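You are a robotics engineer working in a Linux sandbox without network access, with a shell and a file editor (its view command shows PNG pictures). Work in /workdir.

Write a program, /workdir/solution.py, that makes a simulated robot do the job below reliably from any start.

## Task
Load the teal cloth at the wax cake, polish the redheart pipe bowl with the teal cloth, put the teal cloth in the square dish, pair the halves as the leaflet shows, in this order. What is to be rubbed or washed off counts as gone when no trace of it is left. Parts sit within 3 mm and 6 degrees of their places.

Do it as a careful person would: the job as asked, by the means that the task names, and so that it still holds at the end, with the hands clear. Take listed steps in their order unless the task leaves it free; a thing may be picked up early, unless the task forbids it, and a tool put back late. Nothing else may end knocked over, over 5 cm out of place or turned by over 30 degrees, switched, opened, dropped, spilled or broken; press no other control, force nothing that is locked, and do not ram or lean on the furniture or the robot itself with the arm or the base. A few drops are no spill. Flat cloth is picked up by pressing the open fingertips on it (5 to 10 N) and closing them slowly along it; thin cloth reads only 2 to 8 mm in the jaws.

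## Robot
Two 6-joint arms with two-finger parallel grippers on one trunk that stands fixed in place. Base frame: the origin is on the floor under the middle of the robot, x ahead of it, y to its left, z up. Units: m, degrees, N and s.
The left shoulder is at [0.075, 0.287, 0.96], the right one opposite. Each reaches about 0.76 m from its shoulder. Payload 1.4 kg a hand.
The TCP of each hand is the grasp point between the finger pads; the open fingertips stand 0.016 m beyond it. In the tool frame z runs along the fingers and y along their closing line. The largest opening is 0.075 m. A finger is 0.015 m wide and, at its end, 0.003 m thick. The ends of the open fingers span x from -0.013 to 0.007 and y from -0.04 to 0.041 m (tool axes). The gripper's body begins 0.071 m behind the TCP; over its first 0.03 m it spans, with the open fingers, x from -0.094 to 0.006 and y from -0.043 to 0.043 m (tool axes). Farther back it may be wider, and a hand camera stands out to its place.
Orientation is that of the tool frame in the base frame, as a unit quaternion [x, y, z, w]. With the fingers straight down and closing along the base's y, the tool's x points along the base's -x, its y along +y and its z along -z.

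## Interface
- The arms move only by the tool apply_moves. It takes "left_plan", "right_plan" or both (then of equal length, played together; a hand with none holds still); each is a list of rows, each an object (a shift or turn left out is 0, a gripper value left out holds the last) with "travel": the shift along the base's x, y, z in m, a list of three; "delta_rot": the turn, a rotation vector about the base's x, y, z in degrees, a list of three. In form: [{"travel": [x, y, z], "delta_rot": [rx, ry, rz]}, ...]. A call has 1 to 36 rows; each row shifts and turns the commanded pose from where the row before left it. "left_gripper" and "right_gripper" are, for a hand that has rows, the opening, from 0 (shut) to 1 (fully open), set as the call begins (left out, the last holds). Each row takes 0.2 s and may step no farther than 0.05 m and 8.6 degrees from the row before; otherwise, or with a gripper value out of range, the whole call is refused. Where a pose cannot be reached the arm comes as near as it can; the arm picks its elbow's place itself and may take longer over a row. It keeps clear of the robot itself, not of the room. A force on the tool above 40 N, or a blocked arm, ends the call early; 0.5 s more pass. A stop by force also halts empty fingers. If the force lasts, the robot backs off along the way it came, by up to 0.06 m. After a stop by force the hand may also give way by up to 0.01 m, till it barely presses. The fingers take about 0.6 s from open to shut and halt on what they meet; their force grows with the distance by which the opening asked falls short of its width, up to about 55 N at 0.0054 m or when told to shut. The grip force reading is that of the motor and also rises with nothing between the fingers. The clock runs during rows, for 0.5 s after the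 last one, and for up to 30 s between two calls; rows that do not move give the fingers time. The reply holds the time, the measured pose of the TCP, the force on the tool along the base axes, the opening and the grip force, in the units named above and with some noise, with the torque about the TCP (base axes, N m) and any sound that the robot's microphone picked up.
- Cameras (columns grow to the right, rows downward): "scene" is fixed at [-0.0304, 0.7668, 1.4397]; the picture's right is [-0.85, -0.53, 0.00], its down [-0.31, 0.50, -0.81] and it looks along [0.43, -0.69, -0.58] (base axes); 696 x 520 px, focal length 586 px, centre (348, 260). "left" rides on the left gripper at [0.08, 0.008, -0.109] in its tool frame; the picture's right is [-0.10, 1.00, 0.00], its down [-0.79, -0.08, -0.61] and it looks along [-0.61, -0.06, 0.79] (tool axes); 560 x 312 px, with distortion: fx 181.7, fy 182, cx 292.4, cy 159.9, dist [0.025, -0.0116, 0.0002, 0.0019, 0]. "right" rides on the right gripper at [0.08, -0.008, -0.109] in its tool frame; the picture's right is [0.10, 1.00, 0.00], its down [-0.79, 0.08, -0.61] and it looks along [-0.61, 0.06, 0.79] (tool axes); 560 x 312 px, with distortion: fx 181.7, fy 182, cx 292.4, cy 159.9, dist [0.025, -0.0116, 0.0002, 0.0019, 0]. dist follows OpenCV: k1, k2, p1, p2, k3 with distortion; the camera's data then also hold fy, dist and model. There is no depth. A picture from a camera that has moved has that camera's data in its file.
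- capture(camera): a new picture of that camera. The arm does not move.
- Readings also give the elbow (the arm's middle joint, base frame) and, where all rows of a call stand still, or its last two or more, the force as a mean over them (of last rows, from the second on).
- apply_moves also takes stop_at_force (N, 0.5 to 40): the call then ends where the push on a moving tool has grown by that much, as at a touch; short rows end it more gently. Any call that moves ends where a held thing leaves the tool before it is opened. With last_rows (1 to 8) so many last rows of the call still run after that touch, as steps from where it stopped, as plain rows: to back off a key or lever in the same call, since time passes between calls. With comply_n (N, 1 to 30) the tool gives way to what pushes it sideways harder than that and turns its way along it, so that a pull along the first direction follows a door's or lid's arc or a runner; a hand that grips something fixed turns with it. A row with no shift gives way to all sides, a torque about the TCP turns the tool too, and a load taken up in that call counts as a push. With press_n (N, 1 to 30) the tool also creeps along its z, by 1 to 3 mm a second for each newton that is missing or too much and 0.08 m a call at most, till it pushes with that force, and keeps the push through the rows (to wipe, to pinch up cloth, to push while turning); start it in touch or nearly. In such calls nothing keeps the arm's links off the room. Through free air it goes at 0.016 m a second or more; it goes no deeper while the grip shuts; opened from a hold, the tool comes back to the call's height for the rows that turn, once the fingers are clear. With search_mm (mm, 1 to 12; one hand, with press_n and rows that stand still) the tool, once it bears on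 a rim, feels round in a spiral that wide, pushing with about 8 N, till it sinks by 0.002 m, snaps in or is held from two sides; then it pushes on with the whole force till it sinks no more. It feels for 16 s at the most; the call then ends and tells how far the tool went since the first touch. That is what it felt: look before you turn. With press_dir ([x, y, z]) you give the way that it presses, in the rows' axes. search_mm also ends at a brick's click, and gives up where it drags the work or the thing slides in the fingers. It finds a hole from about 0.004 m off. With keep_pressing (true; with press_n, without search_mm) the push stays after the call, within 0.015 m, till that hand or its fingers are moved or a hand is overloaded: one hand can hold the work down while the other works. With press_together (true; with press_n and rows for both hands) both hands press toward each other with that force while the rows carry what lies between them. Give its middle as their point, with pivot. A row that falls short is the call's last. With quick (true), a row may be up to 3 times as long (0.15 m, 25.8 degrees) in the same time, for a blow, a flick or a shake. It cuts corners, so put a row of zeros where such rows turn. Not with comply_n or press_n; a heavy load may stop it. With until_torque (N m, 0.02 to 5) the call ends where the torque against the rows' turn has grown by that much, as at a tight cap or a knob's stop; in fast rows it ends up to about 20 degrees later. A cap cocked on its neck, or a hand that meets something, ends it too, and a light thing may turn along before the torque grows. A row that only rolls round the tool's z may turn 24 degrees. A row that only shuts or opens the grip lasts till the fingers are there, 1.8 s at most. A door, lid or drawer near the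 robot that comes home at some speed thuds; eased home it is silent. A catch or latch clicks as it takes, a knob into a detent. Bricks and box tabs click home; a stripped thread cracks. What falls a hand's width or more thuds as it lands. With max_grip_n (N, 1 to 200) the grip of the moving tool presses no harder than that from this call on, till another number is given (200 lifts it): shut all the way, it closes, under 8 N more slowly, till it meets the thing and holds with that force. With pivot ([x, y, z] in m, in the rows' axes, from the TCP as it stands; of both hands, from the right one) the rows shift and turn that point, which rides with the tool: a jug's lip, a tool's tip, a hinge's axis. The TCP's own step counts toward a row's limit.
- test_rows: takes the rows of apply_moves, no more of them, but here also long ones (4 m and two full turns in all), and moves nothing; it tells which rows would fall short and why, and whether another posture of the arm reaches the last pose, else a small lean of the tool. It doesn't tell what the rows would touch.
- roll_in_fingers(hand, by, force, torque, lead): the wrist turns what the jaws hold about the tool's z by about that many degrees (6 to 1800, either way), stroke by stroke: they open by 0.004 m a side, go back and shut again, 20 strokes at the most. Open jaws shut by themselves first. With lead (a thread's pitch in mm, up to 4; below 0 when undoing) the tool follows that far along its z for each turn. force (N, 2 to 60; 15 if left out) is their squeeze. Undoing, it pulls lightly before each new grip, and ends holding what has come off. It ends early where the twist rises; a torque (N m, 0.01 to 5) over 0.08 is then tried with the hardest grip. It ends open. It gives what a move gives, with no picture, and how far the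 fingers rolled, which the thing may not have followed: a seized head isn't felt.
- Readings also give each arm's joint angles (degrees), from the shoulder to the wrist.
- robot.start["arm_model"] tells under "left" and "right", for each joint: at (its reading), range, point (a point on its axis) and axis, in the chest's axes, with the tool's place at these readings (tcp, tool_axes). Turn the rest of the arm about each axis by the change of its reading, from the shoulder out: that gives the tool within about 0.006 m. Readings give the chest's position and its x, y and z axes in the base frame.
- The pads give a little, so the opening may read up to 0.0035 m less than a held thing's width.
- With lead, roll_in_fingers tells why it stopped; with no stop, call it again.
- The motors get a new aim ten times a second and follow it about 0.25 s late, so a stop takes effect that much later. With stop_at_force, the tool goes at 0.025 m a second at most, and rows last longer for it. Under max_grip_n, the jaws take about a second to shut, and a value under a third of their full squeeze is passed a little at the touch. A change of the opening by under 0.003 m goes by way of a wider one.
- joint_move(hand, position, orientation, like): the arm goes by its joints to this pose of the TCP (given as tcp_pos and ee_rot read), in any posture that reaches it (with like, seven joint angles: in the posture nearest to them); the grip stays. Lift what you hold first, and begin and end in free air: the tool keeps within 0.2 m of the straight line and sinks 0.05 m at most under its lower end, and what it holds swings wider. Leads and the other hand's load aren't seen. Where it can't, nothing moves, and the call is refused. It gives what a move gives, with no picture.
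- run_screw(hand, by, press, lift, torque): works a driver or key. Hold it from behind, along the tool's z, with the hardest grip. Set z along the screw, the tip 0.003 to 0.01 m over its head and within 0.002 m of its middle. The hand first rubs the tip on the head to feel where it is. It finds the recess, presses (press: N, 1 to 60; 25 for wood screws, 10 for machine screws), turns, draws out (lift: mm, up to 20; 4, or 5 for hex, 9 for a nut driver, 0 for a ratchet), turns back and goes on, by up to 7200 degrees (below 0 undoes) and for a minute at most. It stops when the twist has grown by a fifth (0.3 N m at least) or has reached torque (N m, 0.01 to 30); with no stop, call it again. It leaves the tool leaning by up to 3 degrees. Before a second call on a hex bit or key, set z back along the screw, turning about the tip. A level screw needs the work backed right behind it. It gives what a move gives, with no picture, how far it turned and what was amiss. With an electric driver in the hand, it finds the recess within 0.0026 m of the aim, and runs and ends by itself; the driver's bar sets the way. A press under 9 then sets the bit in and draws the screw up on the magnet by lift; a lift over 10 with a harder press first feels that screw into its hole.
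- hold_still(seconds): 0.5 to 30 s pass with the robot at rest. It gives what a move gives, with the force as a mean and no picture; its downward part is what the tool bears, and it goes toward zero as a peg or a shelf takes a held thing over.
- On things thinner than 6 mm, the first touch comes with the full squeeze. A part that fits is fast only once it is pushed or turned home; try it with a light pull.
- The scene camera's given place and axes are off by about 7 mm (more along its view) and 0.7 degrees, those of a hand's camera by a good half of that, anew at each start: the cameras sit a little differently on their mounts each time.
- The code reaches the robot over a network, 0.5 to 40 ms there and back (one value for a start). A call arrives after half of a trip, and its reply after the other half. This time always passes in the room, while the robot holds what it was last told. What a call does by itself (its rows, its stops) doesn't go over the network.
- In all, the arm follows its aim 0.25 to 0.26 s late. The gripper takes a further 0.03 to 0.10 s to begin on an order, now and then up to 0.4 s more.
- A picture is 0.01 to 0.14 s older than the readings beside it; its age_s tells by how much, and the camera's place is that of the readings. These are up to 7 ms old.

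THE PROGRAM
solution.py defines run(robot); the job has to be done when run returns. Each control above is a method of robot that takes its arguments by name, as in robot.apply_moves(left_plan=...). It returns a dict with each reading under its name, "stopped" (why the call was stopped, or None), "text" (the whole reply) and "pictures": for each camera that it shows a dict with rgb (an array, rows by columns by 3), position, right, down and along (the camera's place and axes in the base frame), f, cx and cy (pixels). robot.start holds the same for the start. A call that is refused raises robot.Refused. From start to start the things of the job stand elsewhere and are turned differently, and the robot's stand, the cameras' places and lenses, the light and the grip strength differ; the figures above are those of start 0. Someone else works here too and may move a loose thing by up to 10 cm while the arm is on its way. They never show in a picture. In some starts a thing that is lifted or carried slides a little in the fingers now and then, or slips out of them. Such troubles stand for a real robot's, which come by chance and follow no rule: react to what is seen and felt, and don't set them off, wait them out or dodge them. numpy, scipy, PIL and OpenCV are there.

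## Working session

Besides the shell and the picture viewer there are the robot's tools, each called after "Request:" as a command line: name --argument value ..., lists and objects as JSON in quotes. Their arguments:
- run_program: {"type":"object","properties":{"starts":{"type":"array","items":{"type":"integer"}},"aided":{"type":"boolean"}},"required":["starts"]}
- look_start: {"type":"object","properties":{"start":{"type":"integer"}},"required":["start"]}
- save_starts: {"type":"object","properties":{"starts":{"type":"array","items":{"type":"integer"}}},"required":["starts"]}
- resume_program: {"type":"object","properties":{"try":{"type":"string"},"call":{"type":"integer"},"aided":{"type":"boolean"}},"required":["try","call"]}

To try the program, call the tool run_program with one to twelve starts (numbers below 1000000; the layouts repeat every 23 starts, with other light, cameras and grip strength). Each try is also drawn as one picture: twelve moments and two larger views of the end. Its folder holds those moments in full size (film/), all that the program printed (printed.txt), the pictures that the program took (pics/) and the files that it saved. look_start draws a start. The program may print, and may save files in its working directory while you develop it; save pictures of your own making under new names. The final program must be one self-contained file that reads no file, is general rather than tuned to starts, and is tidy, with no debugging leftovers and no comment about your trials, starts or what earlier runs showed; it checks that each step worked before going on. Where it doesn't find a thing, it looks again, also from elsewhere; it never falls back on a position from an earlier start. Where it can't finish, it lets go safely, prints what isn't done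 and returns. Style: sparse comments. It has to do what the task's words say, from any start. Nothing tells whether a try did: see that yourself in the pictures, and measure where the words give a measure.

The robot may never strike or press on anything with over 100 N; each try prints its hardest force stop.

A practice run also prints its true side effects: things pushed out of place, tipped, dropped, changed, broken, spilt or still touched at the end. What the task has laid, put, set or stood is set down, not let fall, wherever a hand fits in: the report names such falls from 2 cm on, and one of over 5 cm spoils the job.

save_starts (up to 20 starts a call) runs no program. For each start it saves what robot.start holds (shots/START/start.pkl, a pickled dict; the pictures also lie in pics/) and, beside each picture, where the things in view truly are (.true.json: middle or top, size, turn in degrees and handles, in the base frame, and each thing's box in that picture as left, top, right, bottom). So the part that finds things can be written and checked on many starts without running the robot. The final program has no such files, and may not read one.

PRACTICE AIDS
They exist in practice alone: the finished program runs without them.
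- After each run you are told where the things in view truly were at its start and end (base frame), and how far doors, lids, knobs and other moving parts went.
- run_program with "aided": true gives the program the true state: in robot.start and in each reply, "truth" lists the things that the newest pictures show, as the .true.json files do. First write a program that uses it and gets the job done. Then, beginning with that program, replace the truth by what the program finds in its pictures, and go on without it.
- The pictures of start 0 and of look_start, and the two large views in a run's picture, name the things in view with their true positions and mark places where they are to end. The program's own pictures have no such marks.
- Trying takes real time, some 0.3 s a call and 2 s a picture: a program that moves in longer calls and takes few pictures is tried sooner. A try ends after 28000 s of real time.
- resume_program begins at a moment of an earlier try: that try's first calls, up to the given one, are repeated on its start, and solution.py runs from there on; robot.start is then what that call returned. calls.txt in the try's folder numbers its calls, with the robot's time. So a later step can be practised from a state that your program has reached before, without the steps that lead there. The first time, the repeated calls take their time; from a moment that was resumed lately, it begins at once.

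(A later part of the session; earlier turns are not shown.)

Request:
run_program --starts '[47,71,52,53,80,60,84,86,87,90,91,127]' --aided false

```text
start 47: the program ran to its end; ended at 907 s after 564 calls; force stops 0; side effects: none; picture: runs/041_start47/film.png
truly, at the start (base frame, m): teal cloth middle [0.505, -0.048, 0.742], its own corners [[0.458, -0.001, 0.742], [0.467, -0.1, 0.742], [0.551, -0.095, 0.742], [0.542, 0.005, 0.742]], 100% lying open; wax cake middle [0.38, -0.147, 0.755], turned -173.0 degrees; redheart pipe bowl middle [0.45, -0.378, 0.757], turned -100.0 degrees; square dish top [0.303, -0.307, 0.744], turned -101.0 degrees; boxwood pipe bowl middle [0.548, 0.155, 0.757], turned -52.0 degrees; boxwood pipe stem middle [0.559, -0.312, 0.745], turned -27.0 degrees; purpleheart pipe bowl middle [0.487, 0.338, 0.757], turned 170.0 degrees; purpleheart pipe stem middle [0.675, -0.145, 0.745], turned 10.0 degrees; holly pipe bowl middle [0.624, 0.266, 0.757], turned 96.0 degrees; holly pipe stem middle [0.461, -0.135, 0.745], turned 30.0 degrees; ebony pipe bowl middle [0.466, 0.138, 0.757], turned 35.0 degrees; ebony pipe stem middle [0.667, -0.25, 0.745], turned 9.0 degrees; redheart pipe stem middle [0.54, -0.171, 0.745], turned -43.0 degrees; square dish middle [0.303, -0.307, 0.748], turned -101.0 degrees; small drill bush middle [0.475, 0.439, 0.758], turned -90.0 degrees; small drill bush middle [0.475, 0.481, 0.758], turned -90.0 degrees
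truly, at the end (base frame, m): teal cloth middle [0.304, -0.307, 0.754], its own corners [[0.261, -0.297, 0.746], [0.26, -0.338, 0.747], [0.342, -0.346, 0.754], [0.332, -0.259, 0.751]], 69% lying open; wax cake middle [0.38, -0.147, 0.755], turned -173.0 degrees; redheart pipe bowl middle [0.635, -0.064, 0.767], turned 0.0 degrees; square dish top [0.303, -0.307, 0.744], turned -101.0 degrees; boxwood pipe bowl middle [0.635, 0.183, 0.767], turned 0.0 degrees; boxwood pipe stem middle [0.636, 0.183, 0.783], turned 0.0 degrees; purpleheart pipe bowl middle [0.635, 0.121, 0.767], turned 0.0 degrees; purpleheart pipe stem middle [0.636, 0.122, 0.783], turned 0.0 degrees; holly pipe bowl middle [0.635, 0.059, 0.767], turned 0.0 degrees; holly pipe stem middle [0.635, 0.06, 0.784], turned 0.0 degrees; ebony pipe bowl middle [0.635, -0.002, 0.767], turned 0.0 degrees; ebony pipe stem middle [0.635, -0.004, 0.784], turned 0.0 degrees; redheart pipe stem middle [0.635, -0.065, 0.783], turned 0.0 degrees; square dish middle [0.303, -0.307, 0.748], turned -101.0 degrees; small drill bush middle [0.475, 0.439, 0.758], turned -90.0 degrees; small drill bush middle [0.475, 0.481, 0.758], turned -90.0 degrees
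Done.

start 71: the program ran to its end; ended at 994 s after 613 calls; force stops 0; side effects: none; picture: runs/041_start71/film.png
truly, at the start (base frame, m): teal cloth middle [0.505, -0.098, 0.742], its own corners [[0.458, -0.051, 0.742], [0.467, -0.15, 0.742], [0.551, -0.145, 0.742], [0.542, -0.045, 0.742]], 100% lying open; wax cake middle [0.329, -0.025, 0.755], turned 134.0 degrees; redheart pipe bowl middle [0.462, -0.429, 0.757], turned -81.0 degrees; square dish top [0.324, -0.382, 0.744], turned -88.0 degrees; boxwood pipe bowl middle [0.553, 0.222, 0.757], turned -131.0 degrees; boxwood pipe stem middle [0.438, -0.298, 0.745], turned 6.0 degrees; purpleheart pipe bowl middle [0.46, 0.268, 0.757], turned -26.0 degrees; purpleheart pipe stem middle [0.633, -0.181, 0.745], turned 16.0 degrees; holly pipe bowl middle [0.746, 0.256, 0.757], turned 11.0 degrees; holly pipe stem middle [0.507, -0.185, 0.745], turned -2.0 degrees; ebony pipe bowl middle [0.47, 0.048, 0.757], turned 66.0 degrees; ebony pipe stem middle [0.685, -0.301, 0.745], turned -25.0 degrees; redheart pipe stem middle [0.515, -0.275, 0.745], turned 18.0 degrees; small drill bush middle [0.475, 0.389, 0.758], turned -90.0 degrees; small drill bush middle [0.475, 0.431, 0.758], turned -90.0 degrees; small drill bush middle [0.515, 0.389, 0.758], turned -90.0 degrees
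truly, at the end (base frame, m): teal cloth middle [0.325, -0.383, 0.753], its own corners [[0.293, -0.329, 0.749], [0.283, -0.426, 0.748], [0.367, -0.424, 0.746], [0.366, -0.37, 0.746]], 81% lying open; wax cake middle [0.329, -0.025, 0.755], turned 134.0 degrees; redheart pipe bowl middle [0.635, -0.114, 0.767], turned 0.0 degrees; square dish top [0.324, -0.382, 0.744], turned -88.0 degrees; boxwood pipe bowl middle [0.635, 0.133, 0.767], turned 0.0 degrees; boxwood pipe stem middle [0.636, 0.134, 0.783], turned 0.0 degrees; purpleheart pipe bowl middle [0.635, 0.072, 0.767], turned 0.0 degrees; purpleheart pipe stem middle [0.635, 0.071, 0.784], turned 0.0 degrees; holly pipe bowl middle [0.635, 0.01, 0.767], turned 0.0 degrees; holly pipe stem middle [0.635, 0.011, 0.783], turned 1.0 degrees; ebony pipe bowl middle [0.634, -0.052, 0.767], turned 0.0 degrees; ebony pipe stem middle [0.635, -0.053, 0.783], turned 0.0 degrees; redheart pipe stem middle [0.635, -0.114, 0.783], turned 1.0 degrees; square dish middle [0.324, -0.382, 0.748], turned -88.0 degrees; small drill bush middle [0.475, 0.389, 0.758], turned -90.0 degrees; small drill bush middle [0.475, 0.431, 0.758], turned -90.0 degrees
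Setback: the left arm was stopped: stopped in row 8 (left hand): the held thing left the tool; the commanded pose is now the measured one.
Done.

start 52: the program ran to its end; ended at 1129 s after 602 calls; force stops 0; side effects: none; picture: runs/041_start52/film.png
truly, at the start (base frame, m): teal cloth middle [0.505, -0.148, 0.742], its own corners [[0.458, -0.101, 0.742], [0.467, -0.2, 0.742], [0.551, -0.195, 0.742], [0.542, -0.095, 0.742]], 100% lying open; wax cake middle [0.464, -0.251, 0.755], turned -80.0 degrees; redheart pipe bowl middle [0.459, -0.43, 0.757], turned -40.0 degrees; square dish top [0.316, -0.407, 0.744], turned -88.0 degrees; boxwood pipe bowl middle [0.51, 0.054, 0.757], turned 12.0 degrees; boxwood pipe stem middle [0.355, -0.228, 0.745], turned -12.0 degrees; purpleheart pipe bowl middle [0.548, 0.271, 0.757], turned -60.0 degrees; purpleheart pipe stem middle [0.648, -0.276, 0.745], turned 15.0 degrees; holly pipe bowl middle [0.711, 0.235, 0.757], turned -70.0 degrees; holly pipe stem middle [0.576, -0.238, 0.745], turned -5.0 degrees; ebony pipe bowl middle [0.474, 0.134, 0.757], turned -96.0 degrees; ebony pipe stem middle [0.697, -0.371, 0.745], turned -21.0 degrees; redheart pipe stem middle [0.533, -0.346, 0.745], turned -17.0 degrees; small drill bush middle [0.475, 0.381, 0.758], turned -90.0 degrees; small drill bush middle [0.475, 0.339, 0.758], turned -90.0 degrees; small drill bush middle [0.515, 0.381, 0.758], turned -90.0 degrees
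truly, at the end (base frame, m): teal cloth middle [0.318, -0.407, 0.752], its own corners [[0.275, -0.36, 0.745], [0.284, -0.458, 0.746], [0.364, -0.444, 0.754], [0.355, -0.379, 0.745]], 85% lying open; wax cake middle [0.464, -0.251, 0.755], turned -80.0 degrees; redheart pipe bowl middle [0.635, -0.164, 0.767], turned 0.0 degrees; square dish top [0.316, -0.407, 0.744], turned -88.0 degrees; boxwood pipe bowl middle [0.635, 0.083, 0.767], turned 0.0 degrees; boxwood pipe stem middle [0.636, 0.084, 0.783], turned 0.0 degrees; purpleheart pipe bowl middle [0.635, 0.021, 0.767], turned -1.0 degrees; purpleheart pipe stem middle [0.634, 0.021, 0.784], turned 2.0 degrees; holly pipe bowl middle [0.635, -0.04, 0.767], turned 0.0 degrees; holly pipe stem middle [0.635, -0.041, 0.783], turned 0.0 degrees; ebony pipe bowl middle [0.635, -0.102, 0.767], turned 0.0 degrees; ebony pipe stem middle [0.635, -0.103, 0.784], turned -1.0 degrees; redheart pipe stem middle [0.635, -0.164, 0.783], turned 0.0 degrees; square dish middle [0.316, -0.407, 0.748], turned -88.0 degrees; small drill bush middle [0.475, 0.381, 0.758], turned -90.0 degrees; small drill bush middle [0.475, 0.339, 0.758], turned -90.0 degrees
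Setback: the left arm was stopped: stopped in row 8 (left hand): the held thing left the tool; the commanded pose is now the measured one.
Done.

start 53: the program ran to its end; ended at 294 s after 121 calls; force stops 0; side effects: none; picture: runs/041_start53/film.png
truly, at the start (base frame, m): teal cloth middle [0.455, 0.002, 0.742], its own corners [[0.408, 0.049, 0.742], [0.417, -0.05, 0.742], [0.501, -0.044, 0.742], [0.492, 0.055, 0.742]], 100% lying open; wax cake middle [0.392, -0.11, 0.755], turned 136.0 degrees; redheart pipe bowl middle [0.619, -0.311, 0.757], turned -37.0 degrees; square dish top [0.234, -0.27, 0.744], turned 100.0 degrees; boxwood pipe bowl middle [0.481, 0.249, 0.757], turned 122.0 degrees; boxwood pipe stem middle [0.493, -0.262, 0.745], turned -15.0 degrees; purpleheart pipe bowl middle [0.307, 0.356, 0.757], turned 49.0 degrees; purpleheart pipe stem middle [0.592, -0.138, 0.745], turned 1.0 degrees; holly pipe bowl middle [0.4, 0.366, 0.757], turned -34.0 degrees; holly pipe stem middle [0.514, -0.074, 0.745], turned -6.0 degrees; ebony pipe bowl middle [0.368, 0.255, 0.757], turned 74.0 degrees; ebony pipe stem middle [0.629, -0.219, 0.745], turned 11.0 degrees; redheart pipe stem middle [0.506, -0.167, 0.745], turned -39.0 degrees; square dish middle [0.234, -0.27, 0.748], turned 100.0 degrees
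truly, at the end (base frame, m): teal cloth middle [0.332, -0.215, 0.755], its own corners [[0.382, -0.215, 0.742], [0.315, -0.163, 0.741], [0.273, -0.224, 0.742], [0.369, -0.25, 0.743]], 60% lying open; wax cake middle [0.392, -0.11, 0.755], turned 136.0 degrees; redheart pipe bowl middle [0.342, 0.098, 0.757], turned -44.0 degrees; square dish top [0.234, -0.27, 0.744], turned 100.0 degrees; boxwood pipe bowl middle [0.481, 0.249, 0.757], turned 122.0 degrees; boxwood pipe stem middle [0.493, -0.262, 0.745], turned -15.0 degrees; purpleheart pipe bowl middle [0.307, 0.356, 0.757], turned 49.0 degrees; purpleheart pipe stem middle [0.592, -0.138, 0.745], turned 1.0 degrees; holly pipe bowl middle [0.4, 0.366, 0.757], turned -34.0 degrees; holly pipe stem middle [0.514, -0.074, 0.745], turned -6.0 degrees; ebony pipe bowl middle [0.368, 0.255, 0.757], turned 74.0 degrees; redheart pipe stem middle [0.506, -0.167, 0.745], turned -39.0 degrees; square dish middle [0.234, -0.27, 0.748], turned 100.0 degrees; small drill bush middle [0.425, 0.489, 0.758], turned -90.0 degrees; small drill bush middle [0.425, 0.531, 0.758], turned -90.0 degrees; small drill bush middle [0.465, 0.489, 0.758], turned -90.0 degrees
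Setback: the wax is not where it was.
Setback: the wax is not where it was.
Setback: the wax is not where it was.
Setback: the wax is not where it was.
Setback: the wax is not where it was.
Setback: the wax is not where it was.
Setback: the wax is not where it was.
Setback: the wax is not where it was.
Not done: waxing the cloth and polishing the redheart bowl; putting the cloth in the dish; pairing the halves (the wax is not where it was)

start 80: the program ran to its end; ended at 892 s after 536 calls; force stops 0; side effects: none; picture: runs/041_start80/film.png
truly, at the start (base frame, m): teal cloth middle [0.505, -0.098, 0.742], its own corners [[0.458, -0.051, 0.742], [0.467, -0.15, 0.742], [0.551, -0.145, 0.742], [0.542, -0.045, 0.742]], 100% lying open; wax cake middle [0.399, -0.082, 0.755], turned 9.0 degrees; redheart pipe bowl middle [0.428, -0.39, 0.757], turned 49.0 degrees; square dish top [0.278, -0.335, 0.744], turned -92.0 degrees; boxwood pipe bowl middle [0.773, 0.238, 0.757], turned 22.0 degrees; boxwood pipe stem middle [0.397, -0.195, 0.745], turned -9.0 degrees; purpleheart pipe bowl middle [0.43, 0.245, 0.757], turned 19.0 degrees; purpleheart pipe stem middle [0.643, -0.219, 0.745], turned -14.0 degrees; holly pipe bowl middle [0.638, 0.214, 0.757], turned -38.0 degrees; holly pipe stem middle [0.553, -0.216, 0.745], turned -6.0 degrees; ebony pipe bowl middle [0.532, 0.138, 0.757], turned -151.0 degrees; ebony pipe stem middle [0.637, -0.316, 0.745], turned 0.0 degrees; redheart pipe stem middle [0.53, -0.29, 0.745], turned 4.0 degrees; square dish middle [0.278, -0.335, 0.748], turned -92.0 degrees
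truly, at the end (base frame, m): teal cloth middle [0.279, -0.332, 0.756], its own corners [[0.233, -0.334, 0.751], [0.237, -0.358, 0.745], [0.321, -0.362, 0.749], [0.314, -0.345, 0.746]], 50% lying open; wax cake middle [0.399, -0.082, 0.755], turned 9.0 degrees; redheart pipe bowl middle [0.635, -0.114, 0.767], turned 0.0 degrees; square dish top [0.278, -0.335, 0.744], turned -92.0 degrees; boxwood pipe bowl middle [0.635, 0.134, 0.767], turned 0.0 degrees; boxwood pipe stem middle [0.636, 0.132, 0.783], turned 0.0 degrees; purpleheart pipe bowl middle [0.635, 0.071, 0.767], turned 0.0 degrees; purpleheart pipe stem middle [0.636, 0.073, 0.783], turned 0.0 degrees; holly pipe bowl middle [0.635, 0.009, 0.767], turned 0.0 degrees; holly pipe stem middle [0.635, 0.008, 0.783], turned 0.0 degrees; ebony pipe bowl middle [0.634, -0.052, 0.767], turned 0.0 degrees; ebony pipe stem middle [0.635, -0.054, 0.783], turned 0.0 degrees; redheart pipe stem middle [0.635, -0.114, 0.783], turned 0.0 degrees; square dish middle [0.278, -0.335, 0.748], turned -92.0 degrees; small drill bush middle [0.475, 0.389, 0.758], turned -90.0 degrees; small drill bush middle [0.475, 0.431, 0.758], turned -90.0 degrees
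Setback: the boxwood bowl is not where it was.
Done.

start 60: the program ran to its end; ended at 1152 s after 669 calls; force stops 0; side effects: none; picture: runs/041_start60/film.png
truly, at the start (base frame, m): teal cloth middle [0.455, -0.148, 0.742], its own corners [[0.408, -0.101, 0.742], [0.417, -0.2, 0.742], [0.501, -0.194, 0.742], [0.492, -0.095, 0.742]], 100% lying open; wax cake middle [0.329, -0.226, 0.755], turned 111.0 degrees; redheart pipe bowl middle [0.466, -0.452, 0.757], turned -93.0 degrees; square dish top [0.254, -0.343, 0.744], turned -89.0 degrees; boxwood pipe bowl middle [0.456, 0.221, 0.757], turned -178.0 degrees; boxwood pipe stem middle [0.408, -0.315, 0.745], turned -12.0 degrees; purpleheart pipe bowl middle [0.278, 0.206, 0.757], turned -26.0 degrees; purpleheart pipe stem middle [0.602, -0.245, 0.745], turned -4.0 degrees; holly pipe bowl middle [0.647, 0.168, 0.757], turned -128.0 degrees; holly pipe stem middle [0.493, -0.265, 0.745], turned 45.0 degrees; ebony pipe bowl middle [0.296, 0.055, 0.757], turned -23.0 degrees; ebony pipe stem middle [0.616, -0.366, 0.745], turned 10.0 degrees; redheart pipe stem middle [0.511, -0.336, 0.745], turned 15.0 degrees; small drill bush middle [0.425, 0.381, 0.758], turned -90.0 degrees; small drill bush middle [0.425, 0.339, 0.758], turned -90.0 degrees; square dish middle [0.254, -0.343, 0.748], turned -89.0 degrees
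truly, at the end (base frame, m): teal cloth middle [0.253, -0.341, 0.75], its own corners [[0.209, -0.293, 0.751], [0.214, -0.389, 0.746], [0.298, -0.385, 0.749], [0.291, -0.296, 0.755]], 94% lying open; wax cake middle [0.329, -0.226, 0.755], turned 111.0 degrees; redheart pipe bowl middle [0.584, -0.164, 0.767], turned 0.0 degrees; square dish top [0.254, -0.343, 0.744], turned -89.0 degrees; boxwood pipe bowl middle [0.585, 0.084, 0.767], turned 0.0 degrees; boxwood pipe stem middle [0.586, 0.084, 0.784], turned 0.0 degrees; purpleheart pipe bowl middle [0.585, 0.021, 0.767], turned 0.0 degrees; purpleheart pipe stem middle [0.585, 0.021, 0.783], turned 0.0 degrees; holly pipe bowl middle [0.585, -0.04, 0.767], turned 0.0 degrees; holly pipe stem middle [0.585, -0.041, 0.783], turned 0.0 degrees; ebony pipe bowl middle [0.585, -0.102, 0.767], turned 0.0 degrees; ebony pipe stem middle [0.585, -0.102, 0.783], turned 0.0 degrees; redheart pipe stem middle [0.585, -0.163, 0.783], turned 0.0 degrees; square dish middle [0.254, -0.343, 0.748], turned -89.0 degrees; small drill bush middle [0.425, 0.381, 0.758], turned -90.0 degrees; small drill bush middle [0.425, 0.339, 0.758], turned -90.0 degrees
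Setback: the left arm was stopped: stopped in row 8 (left hand): the held thing left the tool; the commanded pose is now the measured one.
Done.

start 84: the program ran to its end; ended at 841 s after 480 calls; force stops 0; side effects: none; picture: runs/041_start84/film.png
truly, at the start (base frame, m): teal cloth middle [0.455, -0.098, 0.742], its own corners [[0.408, -0.051, 0.742], [0.417, -0.15, 0.742], [0.501, -0.144, 0.742], [0.492, -0.045, 0.742]], 100% lying open; wax cake middle [0.34, -0.095, 0.755], turned -39.0 degrees; redheart pipe bowl middle [0.459, -0.408, 0.757], turned 53.0 degrees; square dish top [0.309, -0.258, 0.744], turned -108.0 degrees; boxwood pipe bowl middle [0.582, 0.274, 0.757], turned -161.0 degrees; boxwood pipe stem middle [0.433, -0.229, 0.745], turned 21.0 degrees; purpleheart pipe bowl middle [0.462, 0.227, 0.757], turned -124.0 degrees; purpleheart pipe stem middle [0.602, -0.236, 0.745], turned -19.0 degrees; holly pipe bowl middle [0.367, 0.276, 0.757], turned -80.0 degrees; holly pipe stem middle [0.529, -0.214, 0.745], turned 17.0 degrees; ebony pipe bowl middle [0.382, 0.005, 0.757], turned 85.0 degrees; ebony pipe stem middle [0.691, -0.239, 0.745], turned -38.0 degrees; redheart pipe stem middle [0.558, -0.318, 0.745], turned -1.0 degrees; square dish middle [0.309, -0.258, 0.748], turned -108.0 degrees
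truly, at the end (base frame, m): teal cloth middle [0.308, -0.261, 0.75], its own corners [[0.281, -0.206, 0.753], [0.255, -0.291, 0.746], [0.335, -0.317, 0.746], [0.359, -0.232, 0.748]], 91% lying open; wax cake middle [0.34, -0.095, 0.755], turned -39.0 degrees; redheart pipe bowl middle [0.585, -0.114, 0.767], turned 0.0 degrees; square dish top [0.309, -0.258, 0.744], turned -108.0 degrees; boxwood pipe bowl middle [0.585, 0.134, 0.767], turned 0.0 degrees; boxwood pipe stem middle [0.586, 0.134, 0.783], turned 0.0 degrees; purpleheart pipe bowl middle [0.585, 0.072, 0.767], turned -1.0 degrees; purpleheart pipe stem middle [0.584, 0.072, 0.784], turned 0.0 degrees; holly pipe bowl middle [0.585, 0.01, 0.767], turned 0.0 degrees; holly pipe stem middle [0.585, 0.01, 0.783], turned 0.0 degrees; ebony pipe bowl middle [0.585, -0.052, 0.767], turned 0.0 degrees; ebony pipe stem middle [0.585, -0.053, 0.784], turned 0.0 degrees; redheart pipe stem middle [0.585, -0.113, 0.784], turned 0.0 degrees; square dish middle [0.309, -0.258, 0.748], turned -108.0 degrees; small drill bush middle [0.425, 0.389, 0.758], turned -90.0 degrees; small drill bush middle [0.425, 0.431, 0.758], turned -90.0 degrees
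Done.

start 86: the program ran to its end; ended at 1031 s after 604 calls; force stops 0; side effects: none; picture: runs/041_start86/film.png
truly, at the start (base frame, m): teal cloth middle [0.455, -0.048, 0.742], its own corners [[0.408, -0.001, 0.742], [0.417, -0.1, 0.742], [0.501, -0.094, 0.742], [0.492, 0.005, 0.742]], 100% lying open; wax cake middle [0.298, -0.135, 0.755], turned -29.0 degrees; redheart pipe bowl middle [0.553, -0.347, 0.757], turned -63.0 degrees; square dish top [0.283, -0.323, 0.744], turned 93.0 degrees; boxwood pipe bowl middle [0.476, 0.131, 0.757], turned 111.0 degrees; boxwood pipe stem middle [0.384, -0.216, 0.745], turned 13.0 degrees; purpleheart pipe bowl middle [0.298, 0.344, 0.757], turned -100.0 degrees; purpleheart pipe stem middle [0.615, -0.133, 0.745], turned -10.0 degrees; holly pipe bowl middle [0.585, 0.368, 0.757], turned -27.0 degrees; holly pipe stem middle [0.446, -0.13, 0.745], turned 14.0 degrees; ebony pipe bowl middle [0.419, 0.298, 0.757], turned 147.0 degrees; ebony pipe stem middle [0.606, -0.234, 0.745], turned 25.0 degrees; redheart pipe stem middle [0.522, -0.271, 0.745], turned 10.0 degrees; small drill bush middle [0.425, 0.439, 0.758], turned -90.0 degrees; small drill bush middle [0.425, 0.481, 0.758], turned -90.0 degrees; small drill bush middle [0.465, 0.439, 0.758], turned -90.0 degrees
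truly, at the end (base frame, m): teal cloth middle [0.283, -0.321, 0.756], its own corners [[0.238, -0.327, 0.752], [0.243, -0.35, 0.746], [0.328, -0.347, 0.746], [0.319, -0.332, 0.746]], 51% lying open; wax cake middle [0.298, -0.135, 0.755], turned -29.0 degrees; redheart pipe bowl middle [0.585, -0.064, 0.767], turned 0.0 degrees; square dish top [0.283, -0.323, 0.744], turned 93.0 degrees; boxwood pipe bowl middle [0.585, 0.184, 0.767], turned 0.0 degrees; boxwood pipe stem middle [0.586, 0.184, 0.784], turned 0.0 degrees; purpleheart pipe bowl middle [0.585, 0.122, 0.767], turned 0.0 degrees; purpleheart pipe stem middle [0.586, 0.121, 0.783], turned 0.0 degrees; holly pipe bowl middle [0.585, 0.059, 0.767], turned -1.0 degrees; holly pipe stem middle [0.585, 0.059, 0.783], turned 0.0 degrees; ebony pipe bowl middle [0.584, -0.002, 0.767], turned 0.0 degrees; ebony pipe stem middle [0.586, -0.002, 0.783], turned 0.0 degrees; redheart pipe stem middle [0.585, -0.063, 0.784], turned 0.0 degrees; square dish middle [0.283, -0.323, 0.748], turned 93.0 degrees; small drill bush middle [0.425, 0.439, 0.758], turned -90.0 degrees; small drill bush middle [0.425, 0.481, 0.758], turned -90.0 degrees
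Setback: the holly bowl is not where it was.
Setback: the holly bowl is not where it was.
Done.

start 87: the program ran to its end; ended at 2177 s after 1134 calls; force stops 0; side effects: none; picture: runs/041_start87/film.png
truly, at the start (base frame, m): teal cloth middle [0.455, -0.048, 0.742], its own corners [[0.408, -0.001, 0.742], [0.417, -0.1, 0.742], [0.501, -0.094, 0.742], [0.492, 0.005, 0.742]], 100% lying open; wax cake middle [0.363, -0.099, 0.755], turned -70.0 degrees; redheart pipe bowl middle [0.345, -0.182, 0.757], turned 86.0 degrees; square dish top [0.31, -0.319, 0.744], turned -107.0 degrees; boxwood pipe bowl middle [0.505, 0.219, 0.757], turned -38.0 degrees; boxwood pipe stem middle [0.438, -0.279, 0.745], turned -3.0 degrees; purpleheart pipe bowl middle [0.272, 0.257, 0.757], turned -166.0 degrees; purpleheart pipe stem middle [0.647, -0.091, 0.745], turned -3.0 degrees; holly pipe bowl middle [0.603, 0.263, 0.757], turned -88.0 degrees; holly pipe stem middle [0.454, -0.155, 0.745], turned 20.0 degrees; ebony pipe bowl middle [0.405, 0.222, 0.757], turned -83.0 degrees; ebony pipe stem middle [0.672, -0.209, 0.745], turned -18.0 degrees; redheart pipe stem middle [0.552, -0.228, 0.745], turned -8.0 degrees; square dish middle [0.31, -0.319, 0.748], turned -107.0 degrees
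truly, at the end (base frame, m): teal cloth middle [0.313, -0.318, 0.754], its own corners [[0.271, -0.304, 0.746], [0.268, -0.346, 0.748], [0.346, -0.359, 0.755], [0.354, -0.314, 0.746]], 61% lying open; wax cake middle [0.364, -0.098, 0.755], turned -70.0 degrees; redheart pipe bowl middle [0.585, -0.064, 0.767], turned 0.0 degrees; square dish top [0.31, -0.319, 0.744], turned -107.0 degrees; boxwood pipe bowl middle [0.585, 0.183, 0.767], turned 0.0 degrees; boxwood pipe stem middle [0.585, 0.184, 0.784], turned 0.0 degrees; purpleheart pipe bowl middle [0.585, 0.122, 0.767], turned 0.0 degrees; purpleheart pipe stem middle [0.585, 0.121, 0.783], turned 1.0 degrees; holly pipe bowl middle [0.585, 0.06, 0.767], turned -1.0 degrees; holly pipe stem middle [0.585, 0.059, 0.784], turned 0.0 degrees; ebony pipe bowl middle [0.585, -0.003, 0.767], turned 0.0 degrees; ebony pipe stem middle [0.585, -0.002, 0.783], turned 0.0 degrees; redheart pipe stem middle [0.585, -0.064, 0.784], turned 0.0 degrees; square dish middle [0.31, -0.319, 0.748], turned -107.0 degrees; small drill bush middle [0.425, 0.439, 0.758], turned -90.0 degrees; small drill bush middle [0.425, 0.481, 0.758], turned -90.0 degrees
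Setback: the cloth does not stay on the bowl.
Setback: the redheart bowl has moved.
Setback: the haze does not come off the bowl.
Setback: the cloth does not stay on the bowl.
Setback: the redheart bowl is not where it was.
Done.

start 90: the program ran to its end; ended at 990 s after 616 calls; force stops 0; side effects: none; picture: runs/041_start90/film.png
truly, at the start (base frame, m): teal cloth middle [0.505, -0.048, 0.742], its own corners [[0.458, -0.001, 0.742], [0.467, -0.1, 0.742], [0.551, -0.095, 0.742], [0.542, 0.005, 0.742]], 100% lying open; wax cake middle [0.371, -0.146, 0.755], turned -32.0 degrees; redheart pipe bowl middle [0.545, -0.313, 0.757], turned -172.0 degrees; square dish top [0.312, -0.307, 0.744], turned -92.0 degrees; boxwood pipe bowl middle [0.582, 0.269, 0.757], turned 171.0 degrees; boxwood pipe stem middle [0.465, -0.253, 0.745], turned 6.0 degrees; purpleheart pipe bowl middle [0.382, 0.344, 0.757], turned 99.0 degrees; purpleheart pipe stem middle [0.658, -0.135, 0.745], turned 1.0 degrees; holly pipe bowl middle [0.511, 0.381, 0.757], turned -169.0 degrees; holly pipe stem middle [0.525, -0.162, 0.745], turned 30.0 degrees; ebony pipe bowl middle [0.448, 0.108, 0.757], turned -143.0 degrees; ebony pipe stem middle [0.694, -0.26, 0.745], turned 1.0 degrees; redheart pipe stem middle [0.587, -0.243, 0.745], turned 24.0 degrees; square dish middle [0.312, -0.307, 0.748], turned -92.0 degrees; small drill bush middle [0.475, 0.439, 0.758], turned -90.0 degrees; small drill bush middle [0.475, 0.481, 0.758], turned -90.0 degrees
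truly, at the end (base frame, m): teal cloth middle [0.312, -0.311, 0.75], its own corners [[0.277, -0.257, 0.747], [0.267, -0.354, 0.746], [0.351, -0.358, 0.747], [0.356, -0.277, 0.748]], 91% lying open; wax cake middle [0.371, -0.146, 0.755], turned -32.0 degrees; redheart pipe bowl middle [0.635, -0.064, 0.767], turned 0.0 degrees; square dish top [0.312, -0.307, 0.744], turned -92.0 degrees; boxwood pipe bowl middle [0.635, 0.183, 0.767], turned 0.0 degrees; boxwood pipe stem middle [0.636, 0.184, 0.784], turned 0.0 degrees; purpleheart pipe bowl middle [0.635, 0.121, 0.767], turned 0.0 degrees; purpleheart pipe stem middle [0.635, 0.122, 0.783], turned 0.0 degrees; holly pipe bowl middle [0.635, 0.059, 0.767], turned 0.0 degrees; holly pipe stem middle [0.635, 0.06, 0.784], turned 1.0 degrees; ebony pipe bowl middle [0.635, -0.003, 0.767], turned 0.0 degrees; ebony pipe stem middle [0.635, -0.003, 0.784], turned 0.0 degrees; redheart pipe stem middle [0.635, -0.065, 0.783], turned 0.0 degrees; square dish middle [0.312, -0.307, 0.748], turned -92.0 degrees; small drill bush middle [0.475, 0.439, 0.758], turned -90.0 degrees; small drill bush middle [0.475, 0.481, 0.758], turned -90.0 degrees
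Setback: the fingers did not get round the holly stem.
Done.

start 91: the program ran to its end; ended at 882 s after 536 calls; force stops 0; side effects: none; picture: runs/041_start91/film.png
truly, at the start (base frame, m): teal cloth middle [0.455, -0.048, 0.742], its own corners [[0.408, -0.001, 0.742], [0.417, -0.1, 0.742], [0.501, -0.094, 0.742], [0.492, 0.005, 0.742]], 100% lying open; wax cake middle [0.352, -0.163, 0.755], turned -123.0 degrees; redheart pipe bowl middle [0.43, -0.351, 0.757], turned -71.0 degrees; square dish top [0.316, -0.332, 0.744], turned -83.0 degrees; boxwood pipe bowl middle [0.724, 0.236, 0.757], turned -174.0 degrees; boxwood pipe stem middle [0.424, -0.257, 0.745], turned -7.0 degrees; purpleheart pipe bowl middle [0.321, 0.364, 0.757], turned 48.0 degrees; purpleheart pipe stem middle [0.607, -0.143, 0.745], turned -2.0 degrees; holly pipe bowl middle [0.644, 0.25, 0.757], turned -31.0 degrees; holly pipe stem middle [0.49, -0.143, 0.745], turned 16.0 degrees; ebony pipe bowl middle [0.505, 0.149, 0.757], turned -117.0 degrees; ebony pipe stem middle [0.586, -0.256, 0.745], turned 8.0 degrees; redheart pipe stem middle [0.515, -0.21, 0.745], turned -16.0 degrees; square dish middle [0.316, -0.332, 0.748], turned -83.0 degrees
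truly, at the end (base frame, m): teal cloth middle [0.315, -0.336, 0.756], its own corners [[0.273, -0.336, 0.746], [0.278, -0.372, 0.748], [0.362, -0.366, 0.747], [0.329, -0.288, 0.746]], 64% lying open; wax cake middle [0.352, -0.163, 0.755], turned -123.0 degrees; redheart pipe bowl middle [0.585, -0.064, 0.767], turned -1.0 degrees; square dish top [0.316, -0.332, 0.744], turned -83.0 degrees; boxwood pipe bowl middle [0.585, 0.183, 0.767], turned 0.0 degrees; boxwood pipe stem middle [0.586, 0.184, 0.783], turned 0.0 degrees; purpleheart pipe bowl middle [0.585, 0.121, 0.767], turned 0.0 degrees; purpleheart pipe stem middle [0.586, 0.122, 0.783], turned 0.0 degrees; holly pipe bowl middle [0.585, 0.059, 0.767], turned 0.0 degrees; holly pipe stem middle [0.586, 0.06, 0.784], turned 0.0 degrees; ebony pipe bowl middle [0.585, -0.003, 0.767], turned 0.0 degrees; ebony pipe stem middle [0.585, -0.002, 0.783], turned 0.0 degrees; redheart pipe stem middle [0.585, -0.065, 0.783], turned 0.0 degrees; square dish middle [0.316, -0.332, 0.748], turned -83.0 degrees; small drill bush middle [0.425, 0.439, 0.758], turned -90.0 degrees; small drill bush middle [0.425, 0.481, 0.758], turned -90.0 degrees
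Setback: the redheart bowl has moved.
Done.

start 127: the program ran to its end; ended at 1364 s after 782 calls; force stops 0; side effects: none; picture: runs/041_start127/film.png
truly, at the start (base frame, m): teal cloth middle [0.505, 0.052, 0.742], its own corners [[0.458, 0.099, 0.742], [0.467, 0.0, 0.742], [0.551, 0.005, 0.742], [0.542, 0.105, 0.742]], 100% lying open; wax cake middle [0.42, -0.044, 0.755], turned 75.0 degrees; redheart pipe bowl middle [0.464, -0.251, 0.757], turned 37.0 degrees; square dish top [0.3, -0.188, 0.744], turned 104.0 degrees; boxwood pipe bowl middle [0.421, 0.173, 0.757], turned 136.0 degrees; boxwood pipe stem middle [0.427, -0.163, 0.745], turned 19.0 degrees; purpleheart pipe bowl middle [0.412, 0.502, 0.757], turned -149.0 degrees; purpleheart pipe stem middle [0.737, 0.016, 0.745], turned -2.0 degrees; holly pipe bowl middle [0.496, 0.341, 0.757], turned 173.0 degrees; holly pipe stem middle [0.559, -0.05, 0.745], turned 11.0 degrees; ebony pipe bowl middle [0.426, 0.316, 0.757], turned -175.0 degrees; ebony pipe stem middle [0.651, -0.163, 0.745], turned 3.0 degrees; redheart pipe stem middle [0.689, -0.088, 0.745], turned 1.0 degrees; square dish middle [0.3, -0.188, 0.748], turned 104.0 degrees
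truly, at the end (base frame, m): teal cloth middle [0.297, -0.194, 0.756], its own corners [[0.25, -0.201, 0.76], [0.257, -0.217, 0.758], [0.337, -0.226, 0.745], [0.328, -0.214, 0.746]], 51% lying open; wax cake middle [0.42, -0.044, 0.755], turned 75.0 degrees; redheart pipe bowl middle [0.635, 0.035, 0.767], turned 0.0 degrees; square dish top [0.3, -0.188, 0.744], turned 104.0 degrees; boxwood pipe bowl middle [0.635, 0.284, 0.767], turned 0.0 degrees; boxwood pipe stem middle [0.636, 0.284, 0.783], turned 0.0 degrees; purpleheart pipe bowl middle [0.635, 0.222, 0.767], turned 0.0 degrees; purpleheart pipe stem middle [0.778, -0.024, 0.745], turned -10.0 degrees; holly pipe bowl middle [0.635, 0.159, 0.767], turned 0.0 degrees; holly pipe stem middle [0.635, 0.16, 0.784], turned 0.0 degrees; ebony pipe bowl middle [0.635, 0.098, 0.767], turned 0.0 degrees; ebony pipe stem middle [0.636, 0.098, 0.783], turned 0.0 degrees; redheart pipe stem middle [0.635, 0.036, 0.783], turned 0.0 degrees; square dish middle [0.3, -0.188, 0.748], turned 104.0 degrees; small drill bush middle [0.475, 0.539, 0.758], turned -90.0 degrees; small drill bush middle [0.475, 0.581, 0.758], turned -90.0 degrees
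Setback: the left arm was stopped: stopped in row 8 (left hand): the held thing left the tool; the commanded pose is now the measured one.
Setback: a part is out of reach.
Setback: a part is out of reach.
Setback: a part is out of reach.
Setback: a part is out of reach.
Setback: a part is out of reach.
Setback: a part is out of reach.
Setback: a part is out of reach.
Setback: a part is out of reach.
Setback: a part is out of reach.
Setback: a part is out of reach.
Setback: these are not in their places: purpleheart stem.
Not done: pairing the halves (these are not in their places: purpleheart stem)
```

```bash
cd /workdir && cat runs/041_start53/printed.txt | head -20; ls runs/041_start53/pics | head -60
```

```text
Setback: the wax is not where it was.
Setback: the wax is not where it was.
Setback: the wax is not where it was.
Setback: the wax is not where it was.
Setback: the wax is not where it was.
Setback: the wax is not where it was.
Setback: the wax is not where it was.
Setback: the wax is not where it was.
Not done: waxing the cloth and polishing the redheart bowl; putting the cloth in the dish; pairing the halves (the wax is not where it was)
000_left.json
000_left.png
000_right.json
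000_right.png
000_scene.json
000_scene.png
005_left.json
005_left.png
006_left.json
006_left.png
008_left.json
008_left.png
011_left.json
011_left.png
013_left.json
013_left.png
016_left.json
016_left.png
018_left.json
018_left.png
021_left.json
021_left.png
023_left.json
023_left.png
027_right.json
027_right.png
028_right.json
028_right.png
031_right.json
031_right.png
033_right.json
033_right.png
036_right.json
036_right.png
038_right.json
038_right.png
041_right.json
041_right.png
043_right.json
043_right.png
046_right.json
046_right.png
049_right.json
049_right.png
051_right.json
051_right.png
054_right.json
054_right.png
056_right.json
056_right.png
061_right.json
061_right.png
063_right.json
063_right.png
066_right.json
066_right.png
068_right.json
068_right.png
072_right.json
072_right.png
```

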